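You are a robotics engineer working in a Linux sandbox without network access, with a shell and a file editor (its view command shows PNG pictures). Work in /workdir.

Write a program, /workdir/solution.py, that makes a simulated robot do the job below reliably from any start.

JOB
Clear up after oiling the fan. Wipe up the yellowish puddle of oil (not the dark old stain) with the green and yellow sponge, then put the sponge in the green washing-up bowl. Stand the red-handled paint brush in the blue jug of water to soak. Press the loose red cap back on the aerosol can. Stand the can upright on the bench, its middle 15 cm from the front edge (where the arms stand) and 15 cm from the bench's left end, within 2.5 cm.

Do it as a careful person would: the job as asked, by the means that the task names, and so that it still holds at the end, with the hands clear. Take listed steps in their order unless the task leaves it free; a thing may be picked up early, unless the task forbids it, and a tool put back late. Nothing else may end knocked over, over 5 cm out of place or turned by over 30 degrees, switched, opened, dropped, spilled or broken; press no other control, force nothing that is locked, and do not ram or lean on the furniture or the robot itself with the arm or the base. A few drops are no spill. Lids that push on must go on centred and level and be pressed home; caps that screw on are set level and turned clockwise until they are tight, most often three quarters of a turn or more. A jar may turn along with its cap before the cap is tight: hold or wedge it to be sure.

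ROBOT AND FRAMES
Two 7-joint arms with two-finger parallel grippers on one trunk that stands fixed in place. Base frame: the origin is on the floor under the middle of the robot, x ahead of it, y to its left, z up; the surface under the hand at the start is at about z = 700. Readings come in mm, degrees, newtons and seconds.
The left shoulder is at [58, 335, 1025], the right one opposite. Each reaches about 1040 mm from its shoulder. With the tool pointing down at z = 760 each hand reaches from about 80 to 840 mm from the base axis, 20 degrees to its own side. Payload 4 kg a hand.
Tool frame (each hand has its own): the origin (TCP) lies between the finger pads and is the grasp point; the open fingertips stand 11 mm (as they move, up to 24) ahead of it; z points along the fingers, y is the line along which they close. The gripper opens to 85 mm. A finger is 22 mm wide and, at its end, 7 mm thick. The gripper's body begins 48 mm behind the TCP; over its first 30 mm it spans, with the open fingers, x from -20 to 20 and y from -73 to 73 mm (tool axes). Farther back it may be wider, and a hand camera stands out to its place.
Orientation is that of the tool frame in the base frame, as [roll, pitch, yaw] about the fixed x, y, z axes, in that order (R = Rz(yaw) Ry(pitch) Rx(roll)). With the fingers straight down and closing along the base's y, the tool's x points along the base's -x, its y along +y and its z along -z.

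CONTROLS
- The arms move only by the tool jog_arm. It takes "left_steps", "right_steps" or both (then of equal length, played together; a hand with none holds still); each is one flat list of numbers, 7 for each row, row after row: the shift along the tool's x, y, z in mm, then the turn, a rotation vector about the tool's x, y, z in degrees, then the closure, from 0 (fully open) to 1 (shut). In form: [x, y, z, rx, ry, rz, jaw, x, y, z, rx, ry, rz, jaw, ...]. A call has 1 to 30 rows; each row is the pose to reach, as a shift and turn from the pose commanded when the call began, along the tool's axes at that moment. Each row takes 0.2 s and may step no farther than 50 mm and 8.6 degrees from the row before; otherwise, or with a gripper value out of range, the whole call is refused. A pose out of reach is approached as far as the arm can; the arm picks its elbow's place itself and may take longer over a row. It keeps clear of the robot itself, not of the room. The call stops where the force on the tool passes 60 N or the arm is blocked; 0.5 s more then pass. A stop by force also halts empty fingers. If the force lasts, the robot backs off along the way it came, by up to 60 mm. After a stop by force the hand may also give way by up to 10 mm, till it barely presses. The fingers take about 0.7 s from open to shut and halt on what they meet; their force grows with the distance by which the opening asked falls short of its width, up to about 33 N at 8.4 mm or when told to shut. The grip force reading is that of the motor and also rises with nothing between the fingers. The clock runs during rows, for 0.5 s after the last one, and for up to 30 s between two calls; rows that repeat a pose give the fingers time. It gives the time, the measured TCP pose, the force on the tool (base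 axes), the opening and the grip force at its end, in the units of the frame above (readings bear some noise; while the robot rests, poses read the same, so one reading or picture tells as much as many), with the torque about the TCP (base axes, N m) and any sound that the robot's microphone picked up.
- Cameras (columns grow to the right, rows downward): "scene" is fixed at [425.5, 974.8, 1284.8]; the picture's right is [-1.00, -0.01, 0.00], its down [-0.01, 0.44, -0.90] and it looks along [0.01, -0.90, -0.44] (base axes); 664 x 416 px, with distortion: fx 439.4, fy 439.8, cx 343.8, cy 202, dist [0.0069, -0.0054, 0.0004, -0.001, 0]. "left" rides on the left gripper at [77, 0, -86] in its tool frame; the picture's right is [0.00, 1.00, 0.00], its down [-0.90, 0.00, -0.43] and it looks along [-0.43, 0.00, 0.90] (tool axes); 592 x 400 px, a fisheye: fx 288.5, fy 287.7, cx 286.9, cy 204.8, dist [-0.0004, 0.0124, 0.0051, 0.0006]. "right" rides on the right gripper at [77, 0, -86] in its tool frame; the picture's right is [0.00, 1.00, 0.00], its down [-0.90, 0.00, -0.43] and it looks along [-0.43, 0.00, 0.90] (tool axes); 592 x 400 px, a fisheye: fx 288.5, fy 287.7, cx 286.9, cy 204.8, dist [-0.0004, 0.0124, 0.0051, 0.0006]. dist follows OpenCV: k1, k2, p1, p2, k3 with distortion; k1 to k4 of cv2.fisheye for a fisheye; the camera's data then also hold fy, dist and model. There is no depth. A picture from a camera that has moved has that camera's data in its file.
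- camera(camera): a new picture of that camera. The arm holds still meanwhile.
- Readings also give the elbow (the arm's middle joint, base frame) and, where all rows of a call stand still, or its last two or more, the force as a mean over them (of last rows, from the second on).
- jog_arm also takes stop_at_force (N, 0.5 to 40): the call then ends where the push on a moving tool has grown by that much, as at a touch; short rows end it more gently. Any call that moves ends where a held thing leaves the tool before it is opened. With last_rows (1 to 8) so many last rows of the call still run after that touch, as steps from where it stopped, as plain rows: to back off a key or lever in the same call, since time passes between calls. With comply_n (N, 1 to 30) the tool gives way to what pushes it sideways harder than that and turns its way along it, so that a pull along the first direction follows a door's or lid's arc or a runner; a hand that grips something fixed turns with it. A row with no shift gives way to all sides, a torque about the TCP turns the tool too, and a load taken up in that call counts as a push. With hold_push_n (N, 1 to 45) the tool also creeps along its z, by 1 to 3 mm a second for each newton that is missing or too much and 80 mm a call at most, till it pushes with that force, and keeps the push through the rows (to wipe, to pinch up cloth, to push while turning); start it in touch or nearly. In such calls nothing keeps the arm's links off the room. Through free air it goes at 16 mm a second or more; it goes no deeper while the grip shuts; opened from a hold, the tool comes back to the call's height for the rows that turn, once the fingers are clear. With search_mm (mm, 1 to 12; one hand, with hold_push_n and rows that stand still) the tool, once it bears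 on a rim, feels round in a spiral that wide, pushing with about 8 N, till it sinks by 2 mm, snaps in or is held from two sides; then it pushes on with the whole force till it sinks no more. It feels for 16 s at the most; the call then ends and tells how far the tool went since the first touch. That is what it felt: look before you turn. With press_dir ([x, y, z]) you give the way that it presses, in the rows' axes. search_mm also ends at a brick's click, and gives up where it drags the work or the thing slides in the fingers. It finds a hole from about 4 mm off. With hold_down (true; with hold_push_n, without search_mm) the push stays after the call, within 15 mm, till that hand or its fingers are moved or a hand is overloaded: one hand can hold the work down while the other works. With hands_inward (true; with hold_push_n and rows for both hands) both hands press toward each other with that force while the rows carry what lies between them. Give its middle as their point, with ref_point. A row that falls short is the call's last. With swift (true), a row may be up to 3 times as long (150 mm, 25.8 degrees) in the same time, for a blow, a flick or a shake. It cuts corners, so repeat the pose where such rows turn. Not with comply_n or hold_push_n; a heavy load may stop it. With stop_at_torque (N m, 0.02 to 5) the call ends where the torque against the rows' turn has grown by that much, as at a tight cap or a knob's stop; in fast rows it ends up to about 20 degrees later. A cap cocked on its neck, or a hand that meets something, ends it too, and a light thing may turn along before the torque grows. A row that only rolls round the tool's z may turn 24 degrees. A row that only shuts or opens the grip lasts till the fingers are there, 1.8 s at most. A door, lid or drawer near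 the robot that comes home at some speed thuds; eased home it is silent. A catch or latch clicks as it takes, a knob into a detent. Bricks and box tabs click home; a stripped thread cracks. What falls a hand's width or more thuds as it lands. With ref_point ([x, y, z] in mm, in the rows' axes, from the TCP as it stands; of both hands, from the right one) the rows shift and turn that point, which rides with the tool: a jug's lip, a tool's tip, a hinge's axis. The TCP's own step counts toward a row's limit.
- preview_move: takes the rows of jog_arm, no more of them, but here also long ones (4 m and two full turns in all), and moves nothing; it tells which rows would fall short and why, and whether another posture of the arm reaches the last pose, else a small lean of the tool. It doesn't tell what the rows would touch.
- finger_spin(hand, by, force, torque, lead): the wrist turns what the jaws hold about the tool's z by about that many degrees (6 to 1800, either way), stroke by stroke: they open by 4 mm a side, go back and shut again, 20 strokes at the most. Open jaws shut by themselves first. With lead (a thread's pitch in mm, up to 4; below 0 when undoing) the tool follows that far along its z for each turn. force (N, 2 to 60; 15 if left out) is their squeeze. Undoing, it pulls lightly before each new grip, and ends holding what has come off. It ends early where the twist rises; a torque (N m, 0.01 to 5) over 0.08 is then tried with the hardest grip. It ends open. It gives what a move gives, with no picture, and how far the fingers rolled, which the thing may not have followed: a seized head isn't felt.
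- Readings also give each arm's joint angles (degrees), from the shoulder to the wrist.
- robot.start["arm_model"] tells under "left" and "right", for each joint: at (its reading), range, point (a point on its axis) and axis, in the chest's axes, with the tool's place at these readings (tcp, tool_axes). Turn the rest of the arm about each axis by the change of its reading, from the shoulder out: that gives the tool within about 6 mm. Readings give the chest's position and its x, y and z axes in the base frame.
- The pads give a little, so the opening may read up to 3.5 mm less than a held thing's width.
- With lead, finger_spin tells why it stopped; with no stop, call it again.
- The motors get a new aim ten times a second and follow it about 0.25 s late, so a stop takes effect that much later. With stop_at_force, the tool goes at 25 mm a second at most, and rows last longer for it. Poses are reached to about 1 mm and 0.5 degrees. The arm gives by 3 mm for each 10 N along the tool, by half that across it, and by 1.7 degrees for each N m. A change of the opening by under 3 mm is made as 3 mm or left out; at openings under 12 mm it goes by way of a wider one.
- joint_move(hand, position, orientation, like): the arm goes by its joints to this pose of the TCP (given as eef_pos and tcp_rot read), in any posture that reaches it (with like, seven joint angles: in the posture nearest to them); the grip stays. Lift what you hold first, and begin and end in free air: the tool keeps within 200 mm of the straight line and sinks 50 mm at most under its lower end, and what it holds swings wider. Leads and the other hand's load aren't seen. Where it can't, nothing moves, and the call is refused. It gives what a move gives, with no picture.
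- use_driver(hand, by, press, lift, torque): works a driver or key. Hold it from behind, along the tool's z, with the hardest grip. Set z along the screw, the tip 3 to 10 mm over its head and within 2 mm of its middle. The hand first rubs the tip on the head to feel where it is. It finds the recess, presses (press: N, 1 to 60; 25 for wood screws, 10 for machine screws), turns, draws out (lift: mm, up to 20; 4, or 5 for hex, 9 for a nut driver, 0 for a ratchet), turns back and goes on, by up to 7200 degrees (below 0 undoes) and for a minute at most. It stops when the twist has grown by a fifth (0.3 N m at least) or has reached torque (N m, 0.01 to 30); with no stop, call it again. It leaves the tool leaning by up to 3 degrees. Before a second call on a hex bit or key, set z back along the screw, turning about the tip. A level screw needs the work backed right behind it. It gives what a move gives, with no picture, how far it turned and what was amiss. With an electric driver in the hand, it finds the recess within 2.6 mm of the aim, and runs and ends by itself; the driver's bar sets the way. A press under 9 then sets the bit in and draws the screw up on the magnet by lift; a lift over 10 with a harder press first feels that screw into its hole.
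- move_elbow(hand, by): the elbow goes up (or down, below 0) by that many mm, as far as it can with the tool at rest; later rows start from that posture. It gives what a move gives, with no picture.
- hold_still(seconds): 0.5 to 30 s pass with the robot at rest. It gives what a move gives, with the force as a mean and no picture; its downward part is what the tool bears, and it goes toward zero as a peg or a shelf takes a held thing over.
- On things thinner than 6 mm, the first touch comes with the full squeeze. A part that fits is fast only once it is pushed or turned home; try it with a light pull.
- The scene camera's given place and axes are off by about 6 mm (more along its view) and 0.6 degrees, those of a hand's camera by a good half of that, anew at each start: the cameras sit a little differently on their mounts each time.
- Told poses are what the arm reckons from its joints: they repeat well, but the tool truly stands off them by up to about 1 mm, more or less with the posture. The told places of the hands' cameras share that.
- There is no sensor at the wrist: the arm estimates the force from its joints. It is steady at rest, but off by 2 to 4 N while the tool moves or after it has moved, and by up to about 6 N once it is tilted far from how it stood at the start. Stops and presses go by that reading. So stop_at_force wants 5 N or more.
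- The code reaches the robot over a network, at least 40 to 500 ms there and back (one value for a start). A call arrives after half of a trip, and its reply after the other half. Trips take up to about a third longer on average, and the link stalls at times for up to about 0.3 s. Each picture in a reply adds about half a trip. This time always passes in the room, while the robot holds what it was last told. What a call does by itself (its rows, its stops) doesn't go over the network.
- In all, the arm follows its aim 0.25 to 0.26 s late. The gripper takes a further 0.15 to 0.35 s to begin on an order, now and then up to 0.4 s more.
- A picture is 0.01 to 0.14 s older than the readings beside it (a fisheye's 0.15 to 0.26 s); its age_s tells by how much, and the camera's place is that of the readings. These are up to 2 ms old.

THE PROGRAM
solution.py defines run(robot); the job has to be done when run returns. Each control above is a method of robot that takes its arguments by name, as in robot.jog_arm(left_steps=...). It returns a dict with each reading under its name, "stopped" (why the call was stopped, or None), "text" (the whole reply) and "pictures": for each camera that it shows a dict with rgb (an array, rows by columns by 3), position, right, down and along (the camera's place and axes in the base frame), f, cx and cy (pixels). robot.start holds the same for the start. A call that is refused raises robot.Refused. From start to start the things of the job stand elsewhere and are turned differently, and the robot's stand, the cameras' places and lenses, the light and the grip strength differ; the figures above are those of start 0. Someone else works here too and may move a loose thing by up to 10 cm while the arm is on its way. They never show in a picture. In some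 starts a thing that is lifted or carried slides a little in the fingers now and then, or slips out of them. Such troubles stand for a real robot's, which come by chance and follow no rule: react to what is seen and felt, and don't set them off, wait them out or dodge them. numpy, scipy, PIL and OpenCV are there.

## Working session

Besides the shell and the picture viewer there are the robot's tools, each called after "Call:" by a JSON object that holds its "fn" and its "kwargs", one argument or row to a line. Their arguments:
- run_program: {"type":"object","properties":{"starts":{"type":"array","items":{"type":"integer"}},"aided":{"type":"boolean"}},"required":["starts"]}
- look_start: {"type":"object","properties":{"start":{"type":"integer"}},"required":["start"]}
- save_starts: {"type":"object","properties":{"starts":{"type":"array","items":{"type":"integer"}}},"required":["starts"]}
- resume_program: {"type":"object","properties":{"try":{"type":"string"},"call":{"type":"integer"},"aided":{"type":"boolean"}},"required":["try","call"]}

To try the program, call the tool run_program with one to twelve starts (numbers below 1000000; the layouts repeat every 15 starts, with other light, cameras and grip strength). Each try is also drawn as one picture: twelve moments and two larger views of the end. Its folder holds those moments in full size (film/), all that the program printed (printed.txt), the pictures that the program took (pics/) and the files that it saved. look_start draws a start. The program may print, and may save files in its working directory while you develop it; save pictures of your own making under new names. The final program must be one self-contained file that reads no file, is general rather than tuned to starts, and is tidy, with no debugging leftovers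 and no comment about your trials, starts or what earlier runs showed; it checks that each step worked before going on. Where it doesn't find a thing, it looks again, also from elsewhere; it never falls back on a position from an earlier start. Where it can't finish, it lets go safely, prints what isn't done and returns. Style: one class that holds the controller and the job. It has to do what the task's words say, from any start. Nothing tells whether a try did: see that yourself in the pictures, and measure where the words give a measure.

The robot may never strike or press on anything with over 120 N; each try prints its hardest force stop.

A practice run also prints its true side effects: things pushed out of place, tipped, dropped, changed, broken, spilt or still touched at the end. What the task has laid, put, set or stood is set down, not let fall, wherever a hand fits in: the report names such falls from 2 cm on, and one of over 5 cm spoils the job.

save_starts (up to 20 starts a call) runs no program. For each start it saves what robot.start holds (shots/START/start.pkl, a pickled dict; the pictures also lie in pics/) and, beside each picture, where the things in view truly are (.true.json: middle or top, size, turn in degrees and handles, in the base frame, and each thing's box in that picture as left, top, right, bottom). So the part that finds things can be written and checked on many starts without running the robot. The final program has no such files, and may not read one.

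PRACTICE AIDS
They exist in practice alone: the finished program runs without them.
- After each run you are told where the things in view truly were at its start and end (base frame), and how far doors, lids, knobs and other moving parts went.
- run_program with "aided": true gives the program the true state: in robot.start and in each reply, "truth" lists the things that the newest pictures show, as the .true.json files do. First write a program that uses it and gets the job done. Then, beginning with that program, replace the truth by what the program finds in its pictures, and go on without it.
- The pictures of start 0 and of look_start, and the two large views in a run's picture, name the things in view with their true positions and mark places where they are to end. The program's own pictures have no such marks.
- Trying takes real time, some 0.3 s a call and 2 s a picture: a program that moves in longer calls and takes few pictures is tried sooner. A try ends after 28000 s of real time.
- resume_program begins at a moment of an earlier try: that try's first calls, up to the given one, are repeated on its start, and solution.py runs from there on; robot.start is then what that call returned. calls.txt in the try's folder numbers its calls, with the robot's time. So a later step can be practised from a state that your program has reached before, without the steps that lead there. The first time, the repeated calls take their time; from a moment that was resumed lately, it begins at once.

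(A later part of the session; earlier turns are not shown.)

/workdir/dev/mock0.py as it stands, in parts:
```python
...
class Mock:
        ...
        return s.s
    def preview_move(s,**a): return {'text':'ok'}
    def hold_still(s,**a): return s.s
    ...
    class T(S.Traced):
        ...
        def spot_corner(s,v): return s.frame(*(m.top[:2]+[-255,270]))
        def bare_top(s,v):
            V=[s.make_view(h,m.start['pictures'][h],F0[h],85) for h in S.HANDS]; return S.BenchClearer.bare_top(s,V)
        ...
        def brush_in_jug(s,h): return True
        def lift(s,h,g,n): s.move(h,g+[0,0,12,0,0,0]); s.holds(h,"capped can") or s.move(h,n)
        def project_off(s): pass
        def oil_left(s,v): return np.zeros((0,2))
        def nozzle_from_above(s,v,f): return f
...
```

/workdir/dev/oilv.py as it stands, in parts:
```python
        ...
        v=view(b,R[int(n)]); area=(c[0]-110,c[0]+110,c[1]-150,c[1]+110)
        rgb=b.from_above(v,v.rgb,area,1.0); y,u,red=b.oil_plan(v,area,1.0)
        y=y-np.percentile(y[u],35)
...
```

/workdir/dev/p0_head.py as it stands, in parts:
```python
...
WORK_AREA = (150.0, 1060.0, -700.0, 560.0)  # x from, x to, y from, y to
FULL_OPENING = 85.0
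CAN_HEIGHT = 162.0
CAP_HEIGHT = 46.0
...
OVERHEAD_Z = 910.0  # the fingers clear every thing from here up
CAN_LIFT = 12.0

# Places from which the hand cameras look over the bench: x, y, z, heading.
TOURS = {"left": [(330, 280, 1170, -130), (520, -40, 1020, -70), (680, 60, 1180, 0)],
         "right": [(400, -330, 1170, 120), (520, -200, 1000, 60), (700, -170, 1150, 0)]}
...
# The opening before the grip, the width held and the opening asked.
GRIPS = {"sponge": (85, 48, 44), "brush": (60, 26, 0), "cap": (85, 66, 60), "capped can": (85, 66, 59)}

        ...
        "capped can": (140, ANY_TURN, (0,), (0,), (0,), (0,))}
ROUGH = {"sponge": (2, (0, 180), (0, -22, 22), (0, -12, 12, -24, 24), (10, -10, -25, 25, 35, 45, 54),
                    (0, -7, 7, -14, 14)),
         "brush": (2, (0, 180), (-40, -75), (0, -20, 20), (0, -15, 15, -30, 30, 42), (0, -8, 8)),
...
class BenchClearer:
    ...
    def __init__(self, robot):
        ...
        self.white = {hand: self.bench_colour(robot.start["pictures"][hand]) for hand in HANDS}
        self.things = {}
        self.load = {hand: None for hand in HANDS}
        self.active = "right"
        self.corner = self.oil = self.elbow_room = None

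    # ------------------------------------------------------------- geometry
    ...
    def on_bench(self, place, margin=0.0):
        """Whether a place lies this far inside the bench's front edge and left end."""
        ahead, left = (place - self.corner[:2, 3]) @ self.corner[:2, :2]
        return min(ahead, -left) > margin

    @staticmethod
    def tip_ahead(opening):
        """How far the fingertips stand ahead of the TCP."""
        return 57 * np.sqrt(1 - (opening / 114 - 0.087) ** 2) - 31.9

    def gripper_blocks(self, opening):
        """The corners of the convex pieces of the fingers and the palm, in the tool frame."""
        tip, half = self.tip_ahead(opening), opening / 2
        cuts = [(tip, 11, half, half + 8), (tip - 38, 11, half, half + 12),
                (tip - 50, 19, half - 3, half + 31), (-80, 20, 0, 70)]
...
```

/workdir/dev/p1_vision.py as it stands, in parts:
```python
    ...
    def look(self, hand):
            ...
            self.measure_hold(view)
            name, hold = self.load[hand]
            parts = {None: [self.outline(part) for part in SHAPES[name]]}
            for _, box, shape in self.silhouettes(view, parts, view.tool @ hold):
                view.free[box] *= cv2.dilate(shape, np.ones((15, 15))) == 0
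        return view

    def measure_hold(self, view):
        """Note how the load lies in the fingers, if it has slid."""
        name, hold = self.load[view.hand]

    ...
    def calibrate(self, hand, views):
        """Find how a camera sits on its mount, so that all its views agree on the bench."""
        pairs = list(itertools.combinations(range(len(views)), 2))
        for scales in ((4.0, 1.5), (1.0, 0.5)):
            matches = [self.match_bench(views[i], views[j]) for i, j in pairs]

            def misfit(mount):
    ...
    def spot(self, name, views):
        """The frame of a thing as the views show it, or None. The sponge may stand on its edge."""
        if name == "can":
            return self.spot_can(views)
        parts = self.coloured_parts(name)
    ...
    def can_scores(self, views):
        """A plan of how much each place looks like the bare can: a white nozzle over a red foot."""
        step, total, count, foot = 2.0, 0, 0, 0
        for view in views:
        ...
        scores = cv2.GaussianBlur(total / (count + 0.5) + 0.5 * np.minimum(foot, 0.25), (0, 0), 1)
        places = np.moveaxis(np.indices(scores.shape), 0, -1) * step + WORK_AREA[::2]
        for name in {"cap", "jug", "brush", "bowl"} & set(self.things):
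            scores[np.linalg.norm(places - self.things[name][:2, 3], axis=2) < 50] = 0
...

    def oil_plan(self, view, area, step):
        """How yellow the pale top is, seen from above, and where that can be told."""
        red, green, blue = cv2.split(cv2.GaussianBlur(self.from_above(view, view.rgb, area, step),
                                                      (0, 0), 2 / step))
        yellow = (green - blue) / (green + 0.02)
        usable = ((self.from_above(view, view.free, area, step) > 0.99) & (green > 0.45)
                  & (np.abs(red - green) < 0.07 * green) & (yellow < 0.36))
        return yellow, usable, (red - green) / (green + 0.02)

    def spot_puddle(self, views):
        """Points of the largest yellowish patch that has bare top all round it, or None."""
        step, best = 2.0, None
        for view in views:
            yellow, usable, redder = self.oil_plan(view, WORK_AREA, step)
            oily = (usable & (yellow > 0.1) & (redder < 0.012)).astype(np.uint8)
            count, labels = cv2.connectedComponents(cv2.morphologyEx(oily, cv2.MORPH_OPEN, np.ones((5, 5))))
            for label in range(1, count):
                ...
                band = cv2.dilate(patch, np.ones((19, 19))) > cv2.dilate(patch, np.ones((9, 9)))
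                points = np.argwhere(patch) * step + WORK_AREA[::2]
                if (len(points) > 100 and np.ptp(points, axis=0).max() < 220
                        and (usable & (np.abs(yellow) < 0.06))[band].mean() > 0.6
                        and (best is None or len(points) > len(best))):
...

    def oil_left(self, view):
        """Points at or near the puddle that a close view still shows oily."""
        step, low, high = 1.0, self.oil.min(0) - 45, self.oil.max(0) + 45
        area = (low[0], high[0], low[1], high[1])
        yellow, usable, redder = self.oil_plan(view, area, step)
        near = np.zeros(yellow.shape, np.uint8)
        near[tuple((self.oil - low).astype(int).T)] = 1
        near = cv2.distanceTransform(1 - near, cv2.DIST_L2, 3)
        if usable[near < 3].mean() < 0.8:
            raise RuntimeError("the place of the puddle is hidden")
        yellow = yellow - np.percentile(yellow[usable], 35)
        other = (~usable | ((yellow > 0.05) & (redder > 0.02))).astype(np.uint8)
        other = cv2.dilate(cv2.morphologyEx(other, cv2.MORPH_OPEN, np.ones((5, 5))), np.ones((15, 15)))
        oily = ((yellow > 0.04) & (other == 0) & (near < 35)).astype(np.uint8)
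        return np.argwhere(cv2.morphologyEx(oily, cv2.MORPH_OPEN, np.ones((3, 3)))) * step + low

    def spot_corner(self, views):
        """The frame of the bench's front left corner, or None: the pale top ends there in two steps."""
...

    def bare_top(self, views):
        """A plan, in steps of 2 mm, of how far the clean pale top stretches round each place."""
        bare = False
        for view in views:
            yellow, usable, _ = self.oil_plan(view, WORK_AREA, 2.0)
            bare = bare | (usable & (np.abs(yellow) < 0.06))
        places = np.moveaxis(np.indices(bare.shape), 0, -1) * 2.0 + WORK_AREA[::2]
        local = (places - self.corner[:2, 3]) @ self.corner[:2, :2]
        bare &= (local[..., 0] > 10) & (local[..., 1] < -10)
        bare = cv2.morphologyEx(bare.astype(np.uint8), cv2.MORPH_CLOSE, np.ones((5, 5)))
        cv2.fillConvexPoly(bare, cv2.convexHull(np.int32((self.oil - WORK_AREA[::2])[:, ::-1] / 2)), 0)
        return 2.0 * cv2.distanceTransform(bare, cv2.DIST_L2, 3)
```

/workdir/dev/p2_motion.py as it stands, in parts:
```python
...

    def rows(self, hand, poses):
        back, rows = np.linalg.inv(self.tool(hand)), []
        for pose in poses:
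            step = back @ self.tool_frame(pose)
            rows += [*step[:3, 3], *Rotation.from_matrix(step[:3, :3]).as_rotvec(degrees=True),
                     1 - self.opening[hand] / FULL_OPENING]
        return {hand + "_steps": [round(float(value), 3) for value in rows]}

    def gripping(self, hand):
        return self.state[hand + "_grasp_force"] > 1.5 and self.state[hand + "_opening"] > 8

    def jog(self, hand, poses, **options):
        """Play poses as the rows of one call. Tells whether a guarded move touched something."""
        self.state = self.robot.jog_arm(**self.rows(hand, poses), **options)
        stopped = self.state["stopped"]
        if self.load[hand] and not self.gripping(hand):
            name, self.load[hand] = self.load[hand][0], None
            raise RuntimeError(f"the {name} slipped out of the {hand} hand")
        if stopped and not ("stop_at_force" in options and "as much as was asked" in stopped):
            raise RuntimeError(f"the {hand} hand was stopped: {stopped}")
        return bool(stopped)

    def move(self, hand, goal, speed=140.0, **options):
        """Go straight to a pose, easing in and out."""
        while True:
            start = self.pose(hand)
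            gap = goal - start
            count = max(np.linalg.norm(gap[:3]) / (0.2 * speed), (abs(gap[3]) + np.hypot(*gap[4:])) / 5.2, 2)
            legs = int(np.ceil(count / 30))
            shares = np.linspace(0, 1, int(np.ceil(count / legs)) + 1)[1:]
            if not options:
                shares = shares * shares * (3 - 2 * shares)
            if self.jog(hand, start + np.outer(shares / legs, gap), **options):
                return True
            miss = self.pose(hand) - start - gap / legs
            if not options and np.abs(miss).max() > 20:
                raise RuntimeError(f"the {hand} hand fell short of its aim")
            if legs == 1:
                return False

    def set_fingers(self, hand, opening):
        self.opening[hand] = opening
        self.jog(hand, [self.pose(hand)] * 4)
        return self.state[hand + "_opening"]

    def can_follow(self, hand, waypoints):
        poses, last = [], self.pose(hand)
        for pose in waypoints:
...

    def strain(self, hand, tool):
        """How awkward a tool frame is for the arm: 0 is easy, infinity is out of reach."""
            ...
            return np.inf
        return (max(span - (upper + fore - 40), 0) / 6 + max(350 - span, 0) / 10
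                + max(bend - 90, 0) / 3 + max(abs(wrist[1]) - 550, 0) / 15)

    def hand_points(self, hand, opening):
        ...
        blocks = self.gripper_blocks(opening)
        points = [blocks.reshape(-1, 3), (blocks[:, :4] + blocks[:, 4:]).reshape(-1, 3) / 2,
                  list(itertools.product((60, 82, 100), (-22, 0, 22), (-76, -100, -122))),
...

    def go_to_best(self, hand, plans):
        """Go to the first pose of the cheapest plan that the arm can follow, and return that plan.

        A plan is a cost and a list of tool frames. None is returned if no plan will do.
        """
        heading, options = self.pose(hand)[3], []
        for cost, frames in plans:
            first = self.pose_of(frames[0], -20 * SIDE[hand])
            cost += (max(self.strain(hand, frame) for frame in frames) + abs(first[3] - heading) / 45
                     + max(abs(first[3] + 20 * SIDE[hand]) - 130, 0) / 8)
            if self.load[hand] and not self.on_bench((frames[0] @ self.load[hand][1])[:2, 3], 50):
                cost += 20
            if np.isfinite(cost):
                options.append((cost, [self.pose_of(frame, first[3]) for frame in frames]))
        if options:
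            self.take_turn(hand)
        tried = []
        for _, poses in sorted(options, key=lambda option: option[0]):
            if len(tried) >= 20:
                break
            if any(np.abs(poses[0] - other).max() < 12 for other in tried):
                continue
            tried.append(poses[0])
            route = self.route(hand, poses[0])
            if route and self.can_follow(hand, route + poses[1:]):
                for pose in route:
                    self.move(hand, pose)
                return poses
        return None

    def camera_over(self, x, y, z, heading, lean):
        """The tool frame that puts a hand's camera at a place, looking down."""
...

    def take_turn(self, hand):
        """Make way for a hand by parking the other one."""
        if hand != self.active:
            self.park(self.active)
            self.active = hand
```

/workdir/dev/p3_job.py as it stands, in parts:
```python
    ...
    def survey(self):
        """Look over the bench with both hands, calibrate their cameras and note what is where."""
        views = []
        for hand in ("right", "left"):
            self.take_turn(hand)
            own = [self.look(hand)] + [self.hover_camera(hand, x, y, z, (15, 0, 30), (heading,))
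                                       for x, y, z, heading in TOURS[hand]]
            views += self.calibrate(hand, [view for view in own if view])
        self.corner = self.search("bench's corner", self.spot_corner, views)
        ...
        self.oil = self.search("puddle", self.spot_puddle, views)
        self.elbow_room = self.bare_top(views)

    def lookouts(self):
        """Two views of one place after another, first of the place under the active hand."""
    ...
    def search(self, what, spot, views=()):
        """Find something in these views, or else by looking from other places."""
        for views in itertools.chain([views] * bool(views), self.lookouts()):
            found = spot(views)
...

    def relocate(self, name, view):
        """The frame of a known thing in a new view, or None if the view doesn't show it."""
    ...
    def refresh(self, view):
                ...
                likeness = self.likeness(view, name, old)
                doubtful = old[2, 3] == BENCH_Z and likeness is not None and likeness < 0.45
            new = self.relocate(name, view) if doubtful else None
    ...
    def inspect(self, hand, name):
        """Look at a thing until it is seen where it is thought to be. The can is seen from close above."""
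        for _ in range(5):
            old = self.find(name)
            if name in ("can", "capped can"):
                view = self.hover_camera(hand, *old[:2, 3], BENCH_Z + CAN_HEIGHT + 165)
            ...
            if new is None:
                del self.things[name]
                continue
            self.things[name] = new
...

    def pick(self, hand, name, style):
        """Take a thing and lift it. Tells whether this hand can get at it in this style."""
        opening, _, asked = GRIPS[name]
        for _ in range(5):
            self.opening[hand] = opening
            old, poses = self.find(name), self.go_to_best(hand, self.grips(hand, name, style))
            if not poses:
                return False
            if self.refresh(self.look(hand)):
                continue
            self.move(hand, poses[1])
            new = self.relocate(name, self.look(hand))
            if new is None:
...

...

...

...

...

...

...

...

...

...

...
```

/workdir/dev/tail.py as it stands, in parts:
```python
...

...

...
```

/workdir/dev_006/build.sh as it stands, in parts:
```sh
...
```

View /tmp/m.png

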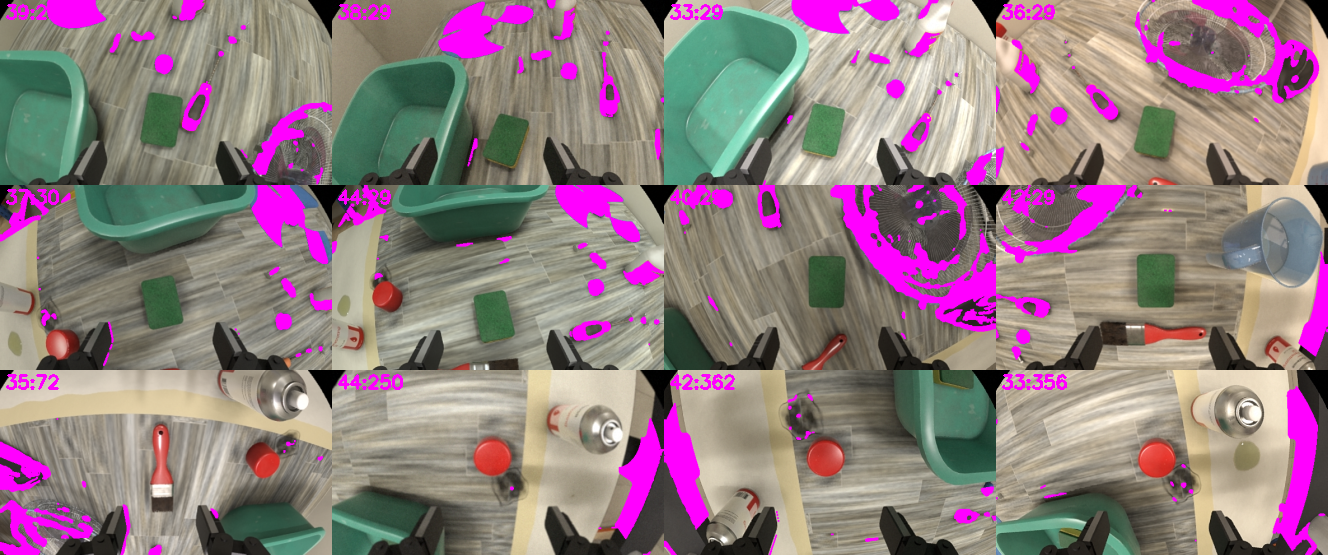

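```bash
cd /workdir/dev && python3 - <<'E'
from ed import *
# ---------------- head
sub(0,'CAN_LIFT = 12.0\n','SWING_Z = 1060.0  # from here up an arm may swing by its joints\nCAN_LIFT = 12.0\n')
sub(0,'GRIPS = {"sponge": (85, 48, 44), "brush": (60, 26, 0), "cap": (85, 66, 60),','GRIPS = {"sponge": (85, 48, 43), "brush": (60, 26, 0), "cap": (85, 66, 59),')
sub(0,'''ROUGH = {"sponge": (2, (0, 180), (0, -22, 22), (0, -12, 12, -24, 24), (10, -10, -25, 25, 35, 45, 54),
                    (0, -7, 7, -14, 14)),''','''ROUGH = {"sponge": (2, (0, 180), (0, -22, 22, -38, 38), (0, -12, 12, -24, 24),
                    (10, -10, -25, 25, 35, 45, 54), (0, -7, 7, -14, 14)),''')
sub(0,'''        self.things = {}
        self.load = {hand: None for hand in HANDS}
        self.active = "right"
        self.corner = self.oil = self.elbow_room = None
''','''        self.things = {}  # name: frame
        self.last_seen = {}  # name: place, of things that were lost from sight
        self.settled = set()
        self.load = {hand: None for hand in HANDS}  # name and frame in the tool's frame
        self.active = "right"
        self.snapped = False
        self.corner = self.oil = self.bare_room = self.clutter_room = None
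''')
sub(0,'''        """Whether a place lies this far inside the bench's front edge and left end."""
        ahead, left = (place - self.corner[:2, 3]) @ self.corner[:2, :2]
        return min(ahead, -left) > margin
''','''        """Whether a place lies this far inside the bench's front edge and left end."""
        return ((place - self.corner[:2, 3]) @ self.corner[:2, :2] * [1, -1]).min(-1) > margin

    @staticmethod
    def places_of(plan):
        """The place of each cell of a plan of the work area."""
        return np.moveaxis(np.indices(plan.shape), 0, -1) * PLAN_STEP + WORK_AREA[::2]

    @staticmethod
    def read_plan(plan, points):
        cells = np.clip((points[:, :2] - WORK_AREA[::2]) / PLAN_STEP, 0, np.subtract(plan.shape, 1))
        return plan[tuple(np.round(cells).astype(int).T)]
''')
sub(0,'FULL_OPENING = 85.0\n','PLAN_STEP = 2.0\nFULL_OPENING = 85.0\n')
# ---------------- vision
sub(1,'''            name, hold = self.load[hand]
            parts = {None: [self.outline(part) for part in SHAPES[name]]}
            for _, box, shape in self.silhouettes(view, parts, view.tool @ hold):
                view.free[box] *= cv2.dilate(shape, np.ones((15, 15))) == 0
        return view
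''','''            name, hold = self.load[hand]
            self.blank_out(view, view.free, name, view.tool @ hold)
        return view

    def blank_out(self, view, image, name, frame):
        """Clear an image where the view shows this thing, and a little round it."""
        for _, box, shape in self.silhouettes(view, {None: [self.outline(part) for part in SHAPES[name]]}, frame):
            image[box] *= cv2.dilate(shape, np.ones((13, 13))) == 0
''')
sub(1,'''        pairs = list(itertools.combinations(range(len(views)), 2))
''','''        pairs = list(itertools.combinations(range(len(views)), 2))
        if not pairs:
            raise RuntimeError(f"the {hand} hand gets no views of the bench")
''')
sub(1,'step, total, count, foot = 2.0, 0, 0, 0','step, total, count, foot = PLAN_STEP, 0, 0, 0')
sub(1,'''        places = np.moveaxis(np.indices(scores.shape), 0, -1) * step + WORK_AREA[::2]
''','''        places = self.places_of(scores)
        scores *= self.on_bench(places, 15)
''')
fn(1,'oil_plan','''
    def oil_plan(self, view, area, step):
        """Plans of the pale top: how yellow it is, how bright, and where oil could be told on it."""
        red, green, blue = cv2.split(cv2.GaussianBlur(self.from_above(view, view.rgb, area, step),
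                                                      (0, 0), 2 / step))
        yellow = (green - blue) / (green + 0.02)
        usable = ((self.from_above(view, view.free, area, step) > 0.99) & (green > 0.45)
                  & (np.abs(red - green) < 0.07 * green) & (yellow < 0.36))
        return SimpleNamespace(yellow=yellow, redder=(red - green) / (green + 0.02), bright=green, usable=usable)
''')
sub(1,'''        step, best = 2.0, None
        for view in views:
            yellow, usable, redder = self.oil_plan(view, WORK_AREA, step)
            oily = (usable & (yellow > 0.1) & (redder < 0.012)).astype(np.uint8)
''','''        best = None
        for view in views:
            plan = self.oil_plan(view, WORK_AREA, PLAN_STEP)
            oily = (plan.usable & (plan.yellow > 0.1) & (plan.redder < 0.012)).astype(np.uint8)
''')
sub(1,'points = np.argwhere(patch) * step + WORK_AREA[::2]','points = np.argwhere(patch) * PLAN_STEP + WORK_AREA[::2]')
sub(1,'and (usable & (np.abs(yellow) < 0.06))[band].mean() > 0.6','and (plan.usable & (np.abs(plan.yellow) < 0.06))[band].mean() > 0.6')
fn(1,'oil_left','''
    def oil_left(self, view):
        """Points at or near the puddle that a close view shows oily. Shade is a little yellow, too."""
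        low, high = self.oil.min(0) - 45, self.oil.max(0) + 45
        plan = self.oil_plan(view, (low[0], high[0], low[1], high[1]), 1.0)
        away = np.ones(plan.usable.shape, np.uint8)
        away[tuple((self.oil - low).astype(int).T)] = 0
        away = cv2.distanceTransform(away, cv2.DIST_L2, 3)
        if plan.usable[away < 3].mean() < 0.8:
            raise RuntimeError("the place of the puddle is hidden")
        shade = np.maximum(1 - plan.bright / np.percentile(plan.bright[plan.usable], 65), 0)
        yellow = plan.yellow - np.percentile(plan.yellow[plan.usable], 35) - 0.2 * shade
        other = (~plan.usable | ((yellow > 0.02) & (plan.redder > 0.02))).astype(np.uint8)
        other = cv2.dilate(cv2.morphologyEx(other, cv2.MORPH_OPEN, np.ones((5, 5))), np.ones((15, 15)))
        oily = ((yellow > 0.025) & (other == 0) & (away < 20)).astype(np.uint8)
        return np.argwhere(cv2.morphologyEx(oily, cv2.MORPH_OPEN, np.ones((3, 3)))) + low
''')
fn(1,'bare_top','''
    def bare_top(self, views):
        """A plan of how far the clean pale top stretches round each place."""
        plans = [self.oil_plan(view, WORK_AREA, PLAN_STEP) for view in views]
        bare = np.any([plan.usable & (np.abs(plan.yellow) < 0.06) for plan in plans], axis=0)
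        bare &= self.on_bench(self.places_of(bare), 10)
        bare = cv2.morphologyEx(bare.astype(np.uint8), cv2.MORPH_CLOSE, np.ones((5, 5)))
        cv2.fillConvexPoly(bare, cv2.convexHull(np.int32((self.oil - WORK_AREA[::2])[:, ::-1] / PLAN_STEP)), 0)
        return PLAN_STEP * cv2.distanceTransform(bare, cv2.DIST_L2, 3)

    def clutter(self, view):
        """A plan of how far each place is from things that are no part of the job: bright, black or wiry."""
        _, saturation, value = cv2.split(cv2.cvtColor(view.rgb, cv2.COLOR_RGB2HSV))
        soft = cv2.GaussianBlur(view.grey, (0, 0), 2.5)
        wiry = cv2.GaussianBlur(np.abs(view.grey - soft) / (soft + 0.1), (0, 0), 3) > 0.075
        odd = ((saturation > 0.36) | (value < 0.17) | wiry) * cv2.erode(view.free, np.ones((13, 13)))
        for name, frame in self.things.items():
            self.blank_out(view, odd, name, frame)
        odd = cv2.morphologyEx(odd, cv2.MORPH_OPEN, np.ones((5, 5)))
        odd = self.from_above(view, odd, WORK_AREA, PLAN_STEP, BENCH_Z + 15) > 0.5
        odd &= self.on_bench(self.places_of(odd), 25) & (self.bare_room < 8)
        return np.minimum(PLAN_STEP * cv2.distanceTransform(np.uint8(~odd), cv2.DIST_L2, 3), 100)
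''')
# ---------------- motion
fn(2,'rows','''
    def rows(self, hand, poses):
        back, rows, turn = np.linalg.inv(self.tool(hand)), [], np.zeros(3)
        for pose in poses:
            step = back @ self.tool_frame(pose)
            short = Rotation.from_matrix(step[:3, :3]).as_rotvec(degrees=True)
            long = short * (1 - 360 / (np.linalg.norm(short) + 1e-9))
            turn = short if np.linalg.norm(short - turn) < np.linalg.norm(long - turn) else long
            rows += [*step[:3, 3], *turn, 1 - self.opening[hand] / FULL_OPENING]
        return {hand + "_steps": [round(float(value), 3) for value in rows]}
''')
fn(2,'jog','''
    def jog(self, hand, poses, **options):
        """Play poses as the rows of one call. Returns why it ended early, if that is harmless."""
        self.state = self.robot.jog_arm(**self.rows(hand, poses), **options)
        self.snapped |= "snap" in (self.state.get("heard") or "")
        stopped = self.state["stopped"] or ""
        if self.load[hand] and not self.gripping(hand):
            self.feel_for_load(hand)
        if stopped and TOUCHED not in stopped and SHIFTED not in stopped:
            raise RuntimeError(f"the {hand} hand was stopped: {stopped}")
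        return stopped

    def feel_for_load(self, hand):
        """Close a slack grip a little, to tell whether it is empty."""
        (name, hold), self.load[hand] = self.load[hand], None
        self.set_fingers(hand, max(self.opening[hand] - 4, 0))
        if not self.gripping(hand):
            self.last_seen[name] = (self.tool(hand) @ hold)[:2, 3]
            raise RuntimeError(f"the {name} slipped out of the {hand} hand")
        self.load[hand] = name, hold
''')
sub(0,'''
# Places from which''','''
# Words by which the robot tells that a guarded move touched, or that the grip gave.
TOUCHED = "as much as was asked"
SHIFTED = "left the tool"

# Places from which''')
fn(2,'move','''
    def move(self, hand, goal, speed=140.0, **options):
        """Go straight to a pose. Tells whether a guarded move touched something on the way."""
        if self.holds(hand, "capped can"):
            speed = min(speed, 50.0)
        for _ in range(12):
            start = self.pose(hand)
            gap = goal - start
            count = max(np.linalg.norm(gap[:3]) / (0.2 * speed), (abs(gap[3]) + np.hypot(*gap[4:])) / 5.2, 2)
            legs = int(np.ceil(count / 30))
            shares = np.linspace(0, 1, int(np.ceil(count / legs)) + 1)[1:]
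            if not options:
                shares = shares * shares * (3 - 2 * shares)
            stopped = self.jog(hand, start + np.outer(shares / legs, gap), **options)
            if TOUCHED in stopped:
                return True
            if not stopped and not options and np.abs(self.pose(hand) - start - gap / legs).max() > 20:
                break
            if not stopped and legs == 1:
                return False
        raise RuntimeError(f"the {hand} hand fell short of its aim")
''')
fn(2,'set_fingers','''
    def set_fingers(self, hand, opening):
        self.opening[hand] = opening
        for _ in range(3):
            if not self.jog(hand, [self.pose(hand)] * 4):
                break
''')
sub(2,'''        return (max(span - (upper + fore - 40), 0) / 6 + max(350 - span, 0) / 10
                + max(bend - 90, 0) / 3 + max(abs(wrist[1]) - 550, 0) / 15)''','''        steep = np.degrees(np.arcsin(line[2]) + np.arccos(along / upper))
        return (max(span - (upper + fore - 40), 0) / 6 + max(350 - span, 0) / 10 + max(steep - 72, 0) / 2
                + max(bend - 90, 0) / 3 + max(abs(wrist[1]) - 550, 0) / 15)''')
sub(2,'''        points = [blocks.reshape(-1, 3), (blocks[:, :4] + blocks[:, 4:]).reshape(-1, 3) / 2,''','''        points = [np.linspace(blocks[:, :4], blocks[:, 4:], 4).reshape(-1, 3),''')
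fn(2,'go_to_best','''
    def go_to_best(self, hand, plans):
        """Go to the first pose of the cheapest plan that the arm can follow, and return that plan.

        A plan is a cost and a list of tool frames. None is returned if no plan will do.
        """
        options = []
        for cost, frames in plans:
            first = self.pose_of(frames[0], -20 * SIDE[hand])
            cost += (max(self.strain(hand, frame) for frame in frames) + abs(first[3] - self.pose(hand)[3]) / 45
                     + max(abs(first[3] + 20 * SIDE[hand]) - 130, 0) / 8)
            if self.load[hand] and not self.on_bench((frames[0] @ self.load[hand][1])[:2, 3], 50):
                cost += 20
            if np.isfinite(cost):
                options.append((cost, [self.pose_of(frame, first[3]) for frame in frames]))
        if options:
            self.take_turn(hand)
        tried = []
        for _, poses in sorted(options, key=lambda option: option[0]):
            if len(tried) >= 20:
                break
            if any(np.abs(poses[0] - other).max() < 12 for other in tried):
                continue
            tried.append(poses[0])
            route = self.route(hand, poses[0])
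            if route and self.can_follow(hand, route + poses[1:]):
                for pose in route:
                    self.move(hand, pose)
                return poses
        return None
''')
fn(2,'park','''
    def swing(self, hand, goal):
        """Rise, then go by the joints to a high pose in the arm's plain posture. Tells whether that worked."""
        if self.pose(hand)[2] < SWING_Z - 5:
            self.move(hand, self.raised(hand, self.pose(hand), SWING_Z))
        inward = -SIDE[hand] * self.bearing(hand, goal[:2])
        try:
            self.state = self.robot.joint_move(
                hand=hand, position=goal[:3].tolist(),
                orientation=Rotation.from_matrix(self.tool_frame(goal)[:3, :3]).as_euler("xyz", True).tolist(),
                like=[inward, 25, 0, 75, 0, 85, float(np.clip(-SIDE[hand] * goal[3] - inward, -160, 160))])
        except self.robot.Refused:
            return False
        return True

    def park(self, hand):
        """Take a hand up and out to its own side."""
        goal = np.array([480, SIDE[hand] * 520, SWING_Z, 0, 0, 0], float)
        if np.abs(self.pose(hand) - goal).max() > 20 and not self.swing(hand, goal):
            self.move(hand, goal)
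''')
fn(2,'take_turn','''
    def take_turn(self, hand):
        """Make way for a hand by parking the other one, and unwind its arm if need be."""
        if hand != self.active:
            self.park(self.active)
            self.active = hand
        turn, tilt, roll = self.state[hand + "_joint angles"][:3]
        if (tilt < -8 or max(abs(turn), abs(roll)) > 115) and not self.holds(hand, "capped can"):
            self.swing(hand, self.raised(hand, self.pose(hand), SWING_Z))
''')
sub(2,'''    def strain(self''','''    def bearing(self, hand, place):
        return float(np.degrees(np.arctan2(*(place - self.arm(hand)[0][:2])[::-1])))

    def strain(self''')
# ---------------- job
sub(3,'''        views = []
        for hand in ("right", "left"):
            self.take_turn(hand)
            own = [self.look(hand)] + [self.hover_camera(hand, x, y, z, (15, 0, 30), (heading,))
                                       for x, y, z, heading in TOURS[hand]]
''','''        views, first = [], {hand: self.look(hand) for hand in HANDS}
        for hand in HANDS:
            self.park(hand)
        for hand in ("right", "left"):
            own = [first[hand]] + [self.hover_camera(hand, x, y, z, (15, 0, 30), (heading,))
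                                   for x, y, z, heading in TOURS[hand]]
''')
sub(3,'self.elbow_room = self.bare_top(views)','self.bare_room = self.bare_top(views)')
fn(3,'lookouts','''
    def lookouts(self, first):
        """Two views of one place after another, beginning with the given one."""
        places = [(self.active, *first)]
        for hand in sorted(HANDS, key=lambda hand: hand != self.active):
            places += [(hand, x, SIDE[hand] * y) for x, y in ((420, 60), (780, 60), (740, 360), (380, 360))]
        for hand, x, y in places:
            ring = np.array([[*([x, y] + 130 * self.way(angle)), BENCH_Z] for angle in ANY_TURN])
            views = [view for view in (self.view_aside(hand, ring) for _ in range(2)) if view]
            if views:
                yield views
''')
sub(3,'self.lookouts()):','self.lookouts(self.last_seen.get(what, (400, 200)))):')
sub(3,'''    def relocate(self''','''    def forget(self, name):
        self.last_seen[name] = self.things.pop(name)[:2, 3]

    def relocate(self''')
s=open(P['3']).read()
s=s.replace('''                del self.things[name]
                continue''','''                self.forget(name)
                continue''').replace('''0, 60, 0, 0, 0])
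            del self.things[name]''','''0, 60, 0, 0, 0])
            self.forget(name)''').replace('del self.things["sponge"]','self.forget("sponge")')
open(P['3'],'w').write(s)
sub(3,'''            if name == "can":
                doubtful =''','''            if name in self.settled:
                continue
            if name == "can":
                doubtful =''')
sub(3,'doubtful = old[2, 3] == BENCH_Z and likeness is not None and likeness < 0.45','doubtful = likeness is not None and likeness < 0.45')
fn(3,'grips','''
    def cluttered(self, hand, name, tool):
        """Whether the open fingers would come down on something that is no part of the job."""
        points = self.carry(tool, self.hand_points(hand, GRIPS[name][0]))
        points = points[points[:, 2] < BENCH_Z + 40]
        return self.clutter_room is not None and (self.read_plan(self.clutter_room, points) < 4).any()

    def grips(self, hand, name, style):
        """Plans to take a thing: high over it, just short of it, and at the grip."""
        opening, width, _ = GRIPS[name]
        height, turns, places, skews, pitches, rolls = style[name]
        tips = np.vstack([self.gripper_blocks(span)[[0, 3], :4].reshape(-1, 3) for span in (width, opening)])
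        frame, tools, plans = self.find(name), [], []
        if frame[2, 2] < 0.9:
            return plans
        floor = BENCH_Z + BOWL_FLOOR * self.in_bowl(frame)
        for turn, along, skew, pitch, roll in itertools.product(turns, places, skews, pitches, rolls):
            tool = (frame @ self.shift(along) @ self.turn("z", turn + skew) @ self.turn("x", roll)
                    @ self.turn("y", -pitch) @ self.turn("x", 180) @ self.shift(z=10 - self.tip_ahead(width)))
            tool[2, 3] += floor + height - self.carry(tool, tips)[:, 2].min()
            if np.isfinite(self.strain(hand, tool)):
                tools.append((abs(along - places[0]) / 10 + abs(skew) / 4 + abs(pitch - pitches[0]) / 8
                              + abs(roll) / 1.5 + 25 * self.cluttered(hand, name, tool), tool))
        for cost, tool in sorted(tools, key=lambda pair: pair[0]):
            if len(plans) == 80 or cost >= 25 and style is FINE:
                break
            near = tool @ self.shift(z=-85)
            path = [self.overhead(hand, near), near, tool]
            swept = self.sweep_frames(self.hand_points(hand, opening), path)
            room, graze = self.room(swept, skip=(name,)), max(3 - self.gap_to(name, swept), 0)
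            if room > 3 and graze < 7 and swept[:, 2].min() > floor:
                plans.append((cost + max(25 - room, 0) / 2 + graze, path))
        return plans
''')
fn(3,'pick','''
    def pick(self, hand, name, style):
        """Take a thing and lift it. Tells whether this hand could get it in this style."""
        opening, _, asked = GRIPS[name]
        for _ in range(6):
            self.opening[hand] = opening
            old, poses = self.find(name), self.go_to_best(hand, self.grips(hand, name, style))
            if not poses:
                break
            view, tool = self.look(hand), self.tool_frame(poses[2])
            moved, foreseen = self.refresh(view), self.cluttered(hand, name, tool)
            self.clutter_room = self.clutter(view)
            if moved or self.cluttered(hand, name, tool) and not foreseen:
                continue
            self.move(hand, poses[1])
            new = self.relocate(name, self.look(hand))
            if new is None:
                self.forget(name)
                continue
            self.things[name] = new
            if self.displaced(name, old, new) > 15:
                continue
            if name in ROUND or new[:2, 0] @ old[:2, 0] < 0:
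                new = self.frame(*new[:2, 3], self.yaw_of(old) if name in ROUND else self.yaw_of(new) + 180)
            near, grip = (self.pose_of(new @ np.linalg.inv(old) @ self.tool_frame(pose), pose[3])
                          for pose in poses[1:])
            self.move(hand, 0.6 * near + 0.4 * grip)
            self.move(hand, grip, 25, stop_at_force=10)
            if np.linalg.norm((self.pose(hand) - grip)[:3]) < 6:
                self.set_fingers(hand, asked)
                if self.gripping(hand):
                    self.load[hand] = name, np.linalg.inv(self.tool(hand)) @ new
                    del self.things[name]
                    self.move(hand, grip + [0, 0, CAN_LIFT, 0, 0, 0], 30)
                    if name != "capped can":
                        self.move(hand, near + [0, 0, 10, 0, 0, 0])
                    return True
                self.set_fingers(hand, opening)
            self.move(hand, near)
        return False
''')
s=open(P['3']).read()
import re
s=re.sub(r'    def lift\(self.*?\n\n    def let_go','    def let_go',s,flags=re.S); open(P['3'],'w').write(s)
sub(3,'''                cells = ((self.carry(frame, spine)[:, :2] - WORK_AREA[::2]) / 2).astype(int)
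                if self.elbow_room[tuple(np.maximum(cells, 0).T)].min() > outline[:, 1].max() + 12:''','''                if self.read_plan(self.bare_room, self.carry(frame, spine)).min() > outline[:, 1].max() + 12:''')
sub(3,'''        bearing = np.degrees(np.arctan2(*(middle - self.arm(hand)[0][:2])[::-1]))
''','''        bearing = self.bearing(hand, middle)
''')
sub(3,'''        for _ in range(5):
            for holder in HANDS:''','''        for _ in range(5):
            self.clutter_room = None
            for holder in HANDS:''')
fn(3,'strokes','''
    def strokes(self, oil):
        """Ways for the sponge over these points: above, down, and the corners of its sweep."""
        for yaw, share in itertools.product(ANY_TURN, (1.0, 0.6, 0.2)):
            frame = self.frame(*oil.mean(0), yaw)
            local = (oil - frame[:2, 3]) @ frame[:2, :2]
            frame = frame @ self.shift(*(local.min(0) + local.max(0)) / 2)
            along, across = share * np.clip(np.ptp(local, axis=0) / 2 - [20, 0], [8, 18], 60)
            yield 25 * (1 - share), [frame @ self.shift(*offset) for offset in (
                (0, 0, 150), (0, 0, 0), (along, across, 0), (along, -across, 0),
                (-along, -across, 0), (-along, across, 0))]
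''')
sub(3,'''            self.oil = np.vstack([self.oil, oil])
            oil = oil if turn else self.oil
''','''            oil = oil if turn else np.vstack([self.oil, oil])
''')
sub(3,'''        jug, parts = self.inspect(hand, "jug"), self.coloured_parts("brush")''','''        jug, parts = self.find("jug"), self.coloured_parts("brush")''')
sub(3,'''        if np.hypot(*values[:2]) > 60 or values[3] < 45 or min(scores, default=0) < 0.2:
            self.things.pop("brush", None)
            return False
        self.things["brush"] = leaning(*values)
        return True''','''        if np.hypot(*values[:2]) > 70 or values[3] < 45 or sum(scores) < 0.6 or min(scores) < 0.1:
            return False
        self.things["brush"] = leaning(*values)
        self.settled |= {"brush", "jug"}
        return True''')
sub(3,'''        if "brush" not in self.things and not self.load[hand] and self.brush_in_jug(hand):
            return
''','''        lost_at = self.last_seen.get("brush", np.inf)
        if ("brush" not in self.things and np.linalg.norm(lost_at - self.find("jug")[:2, 3]) < 160
                and self.brush_in_jug(hand)):
            return
''')
sub(3,'''        if not self.brush_in_jug(hand):
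            raise''','''        if not self.brush_in_jug(hand):
            self.forget("brush")
            raise''')
fn(3,'place_cap','''
    def press(self, hand, depth):
        """Press down ever harder till the cap snaps; the arm's own give comes on top of the depth."""
        start = self.pose(hand)
        for force in (20, 32, 40):
            if not self.snapped:
                self.move(hand, start - [0, 0, depth + 0.35 * force, 0, 0, 0], 16, stop_at_force=force)

    def place_cap(self, hand):
        """Set the cap on the can, centred and level, and press it while it is held."""
        self.fetch(hand, "cap")
        self.inspect(hand, "can")
        seat = CAPPED_HEIGHT - CAP_HEIGHT

        def places():
            for yaw in ANY_TURN:
                yield 0, [self.frame(*self.things["can"][:2, 3], yaw, BENCH_Z + z)
                          for z in (CAN_HEIGHT + 25, seat - 9)]

        above, down = self.bring(hand, places, skip=("can",))
        self.snapped = False
        self.move(hand, down + [0, 0, 22, 0, 0, 0], 20, stop_at_force=7)
        touched = self.move(hand, down, 8, stop_at_force=6)
        if not self.snapped and (not touched or self.pose(hand)[2] > down[2] + 19):
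            self.move(hand, above)
            raise RuntimeError("the cap doesn't find its seat")
        self.press(hand, 5)
        self.load[hand] = None
        self.things["capped can"] = self.things.pop("can")
        self.set_fingers(hand, FULL_OPENING)
        self.move(hand, above + [0, 0, 15, 0, 0, 0])
''')
sub(3,'''        for force in (20, 32, 40):
            self.move(hand, top - [0, 0, 45, 0, 0, 0], 16, stop_at_force=force)
            if "snap" in self.state.get("heard", ""):
                break
''','''        self.press(hand, 25)
''')
sub(3,'''        self.press_cap(hand)
        self.fetch(hand, "capped can")
''','''        if not self.snapped:
            self.press_cap(hand)
        if not self.snapped:
            if self.pick(hand, "capped can", FINE):
                hold = self.load[hand][1]
                self.things["can"] = self.frame(*(self.tool(hand) @ hold)[:2, 3])
                self.load[hand] = "cap", hold @ self.shift(z=CAPPED_HEIGHT - CAP_HEIGHT)
            raise RuntimeError("the cap doesn't snap on")
''')
sub(3,'''        self.fetch("left", "capped can")
''','''        if not self.snapped:
            raise RuntimeError("the can can't be carried by its cap")
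        self.fetch("left", "capped can")
''')
sub(3,'''            self.opening[hand] = max(self.opening[hand], 60)
''','''            self.set_fingers(hand, FULL_OPENING)
''')
sub('t',"""g{s[hand + '_grasp_force']}".replace""","""g{s[hand + '_grasp_force']} q{[round(q) for q in s[hand + '_joint angles']]}".replace""")
sub('t',"withdraw lift'","withdraw swing'")
sub('t',"k not in ('text',","not k.startswith('stopped in') and k not in ('text',")
s=open('mock0.py').read()
s=s.replace("    def preview_move","""    def joint_move(s,hand,position,orientation,like):
        s.s=dict(s.s); s.s[hand+'_eef_pos']=position; s.s[hand+'_tcp_rot']=orientation; s.s[hand+'_joint angles']=like; s.s['clock']+=4; return s.s
    def preview_move""").replace("""        def lift(s,h,g,n): s.move(h,g+[0,0,12,0,0,0]); s.holds(h,"capped can") or s.move(h,n)\n""","        def clutter(s,v): return None\n")
open('mock0.py','w').write(s)
E
cd /workdir && dev/build.sh && for n in 8 31 39; do python3 dev/mock0.py $n; done; python3 - <<'E'
import sys,re; sys.path.insert(0,'/workdir/dev')
from ld import *
def prep(s):
    run=f'007_start{s}'; R={r[0]:r for r in recs(run)}; b=new(s); V=[view(b,r) for n,r in R.items() if n<=24 or len(r[7])==0]
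    last=[r for r in R.values() if len(r[7])==0]
    for h in HANDS: b.mount[h]=[r for r in R.values() if r[1]==h and len(r[7])][0][5]
    V=[view(b,r,False) for r in last]; b.corner=b.spot_corner(V); b.oil=b.spot_puddle(V); b.bare_room=b.bare_top(V)
    return run,R,b,open(f'/workdir/runs/{run}/trace.txt').read()
for s in (39,38,33,36,37,44,40,42,32,43,35):
    run,R,b,T=prep(s); out=[]
    for n in re.findall(r'oil_left\(v(\d+)',T):
        r=R[int(n)]; v=view(b,r); o=b.oil_left(v); out.append((len(o),*(o.mean(0).round() if len(o) else ())))
    line=f"{s} oil {[tuple(int(x) for x in o) for o in out]}\n   "
    for h,name,st,n in re.findall(r'> pick\((\w+),([a-z ]+),(\w+)\)\n(?:(?:#\d+ \d|   preview)[^\n]*\n)+#(\d+) look',T)[:7]:
        r=R[int(n)]; v=view(b,r); b.things=dict(r[7]); S=globals()[st]; b.clutter_room=None
        if name not in b.things: continue
        P0=b.grips(h,name,S); b.clutter_room=b.clutter(v); P=b.grips(h,name,S)
        f=lambda P:min([(c+b.strain(h,p[-1]),(np.linalg.inv(b.things[name])@p[-1])[0,3]) for c,p in P],default=(99,0))
        line+=f"{name[:3]}{st[0]} {len(P0)}>{len(P)} c{f(P0)[0]:.0f}>{f(P)[0]:.0f} x{f(P)[1]:.0f}; "
    print(line)
E
```

```text
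1442 solution.py
The job is done.
260
The job is done.
261
The job is done.
259
39 oil []
   spoR 80>80 c6>10 x-45; spoF 6>6 c0>0 x-4; bruR 80>80 c0>0 x-40; bruF 5>5 c2>2 x-75; capF 19>19 c0>0 x0; capF 24>24 c0>0 x0; 
38 oil [(4374, 398, 69), (0,)]
   spoR 20>20 c26>26 x7; spoF 12>12 c0>0 x-4; bruF 5>5 c0>0 x-79; capF 24>24 c0>0 x-0; capF 24>24 c0>0 x0; 
33 oil [(5020, 462, -234), (0,)]
   spoR 80>80 c7>7 x8; spoF 12>12 c0>0 x-4; bruR 80>80 c0>0 x-40; bruR 80>80 c4>4 x-44; capF 16>16 c0>0 x-0; capF 24>24 c0>0 x0; 
36 oil [(3627, 349, 19), (0,)]
   spoR 80>80 c8>8 x8; spoF 8>8 c0>0 x-4; bruF 3>3 c3>3 x-73; capF 24>24 c0>0 x0; capF 24>24 c0>0 x0; 
37 oil [(4640, 347, 73), (0,)]
   spoR 80>80 c6>6 x-8; spoF 6>6 c0>0 x-4; bruF 3>3 c3>3 x-73; capF 24>24 c0>0 x0; capF 24>24 c0>0 x0; 
44 oil [(4388, 397, 21), (12, 396, 71), (0,), (0,), (0,)]
   spoR 80>80 c9>9 x-8; spoF 12>12 c0>0 x-4; spoF 12>12 c0>0 x-4; spoF 12>12 c0>0 x-4; spoF 12>12 c0>0 x-4; spoF 12>12 c0>0 x-4; bruF 5>5 c0>0 x-79; 
40 oil [(4449, 347, 18), (0,)]
   spoR 80>80 c0>0 x2; spoF 9>9 c0>0 x-4; bruF 5>5 c0>0 x-79; capF 22>22 c0>0 x0; capF 24>24 c0>0 x0; capF 24>24 c0>0 x0; 
42 oil [(3629, 350, 18), (0,)]
   spoR 80>80 c0>0 x2; spoF 12>12 c0>0 x-4; bruR 80>80 c0>0 x-40; bruF 5>5 c0>0 x-79; capF 24>20 c0>0 x0; capF 24>24 c0>0 x0; 
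32 oil [(4667, 348, 24), (0,), (0,), (0,), (0,)]
   spoF 6>6 c0>0 x4; spoF 12>12 c0>0 x-4; spoF 12>12 c0>0 x-4; spoF 12>12 c0>0 x-4; spoF 12>12 c0>0 x-4; bruF 3>3 c3>3 x-73; capF 24>24 c0>0 x0; 
43 oil [(3705, 353, -32), (0,)]
   spoF 2>2 c4>4 x5; bruF 5>5 c0>0 x-79; capF 24>20 c0>0 x0; capF 24>12 c0>0 x0; capF 24>24 c0>0 x0; 
35 oil [(3715, 400, -32), (0,)]
   spoF 3>3 c6>6 x-7; bruF 5>5 c0>0 x-79; capF 24>24 c0>0 x0; capF 24>24 c0>0 x0; <string>:562: RuntimeWarning: overflow encountered in multiply
```

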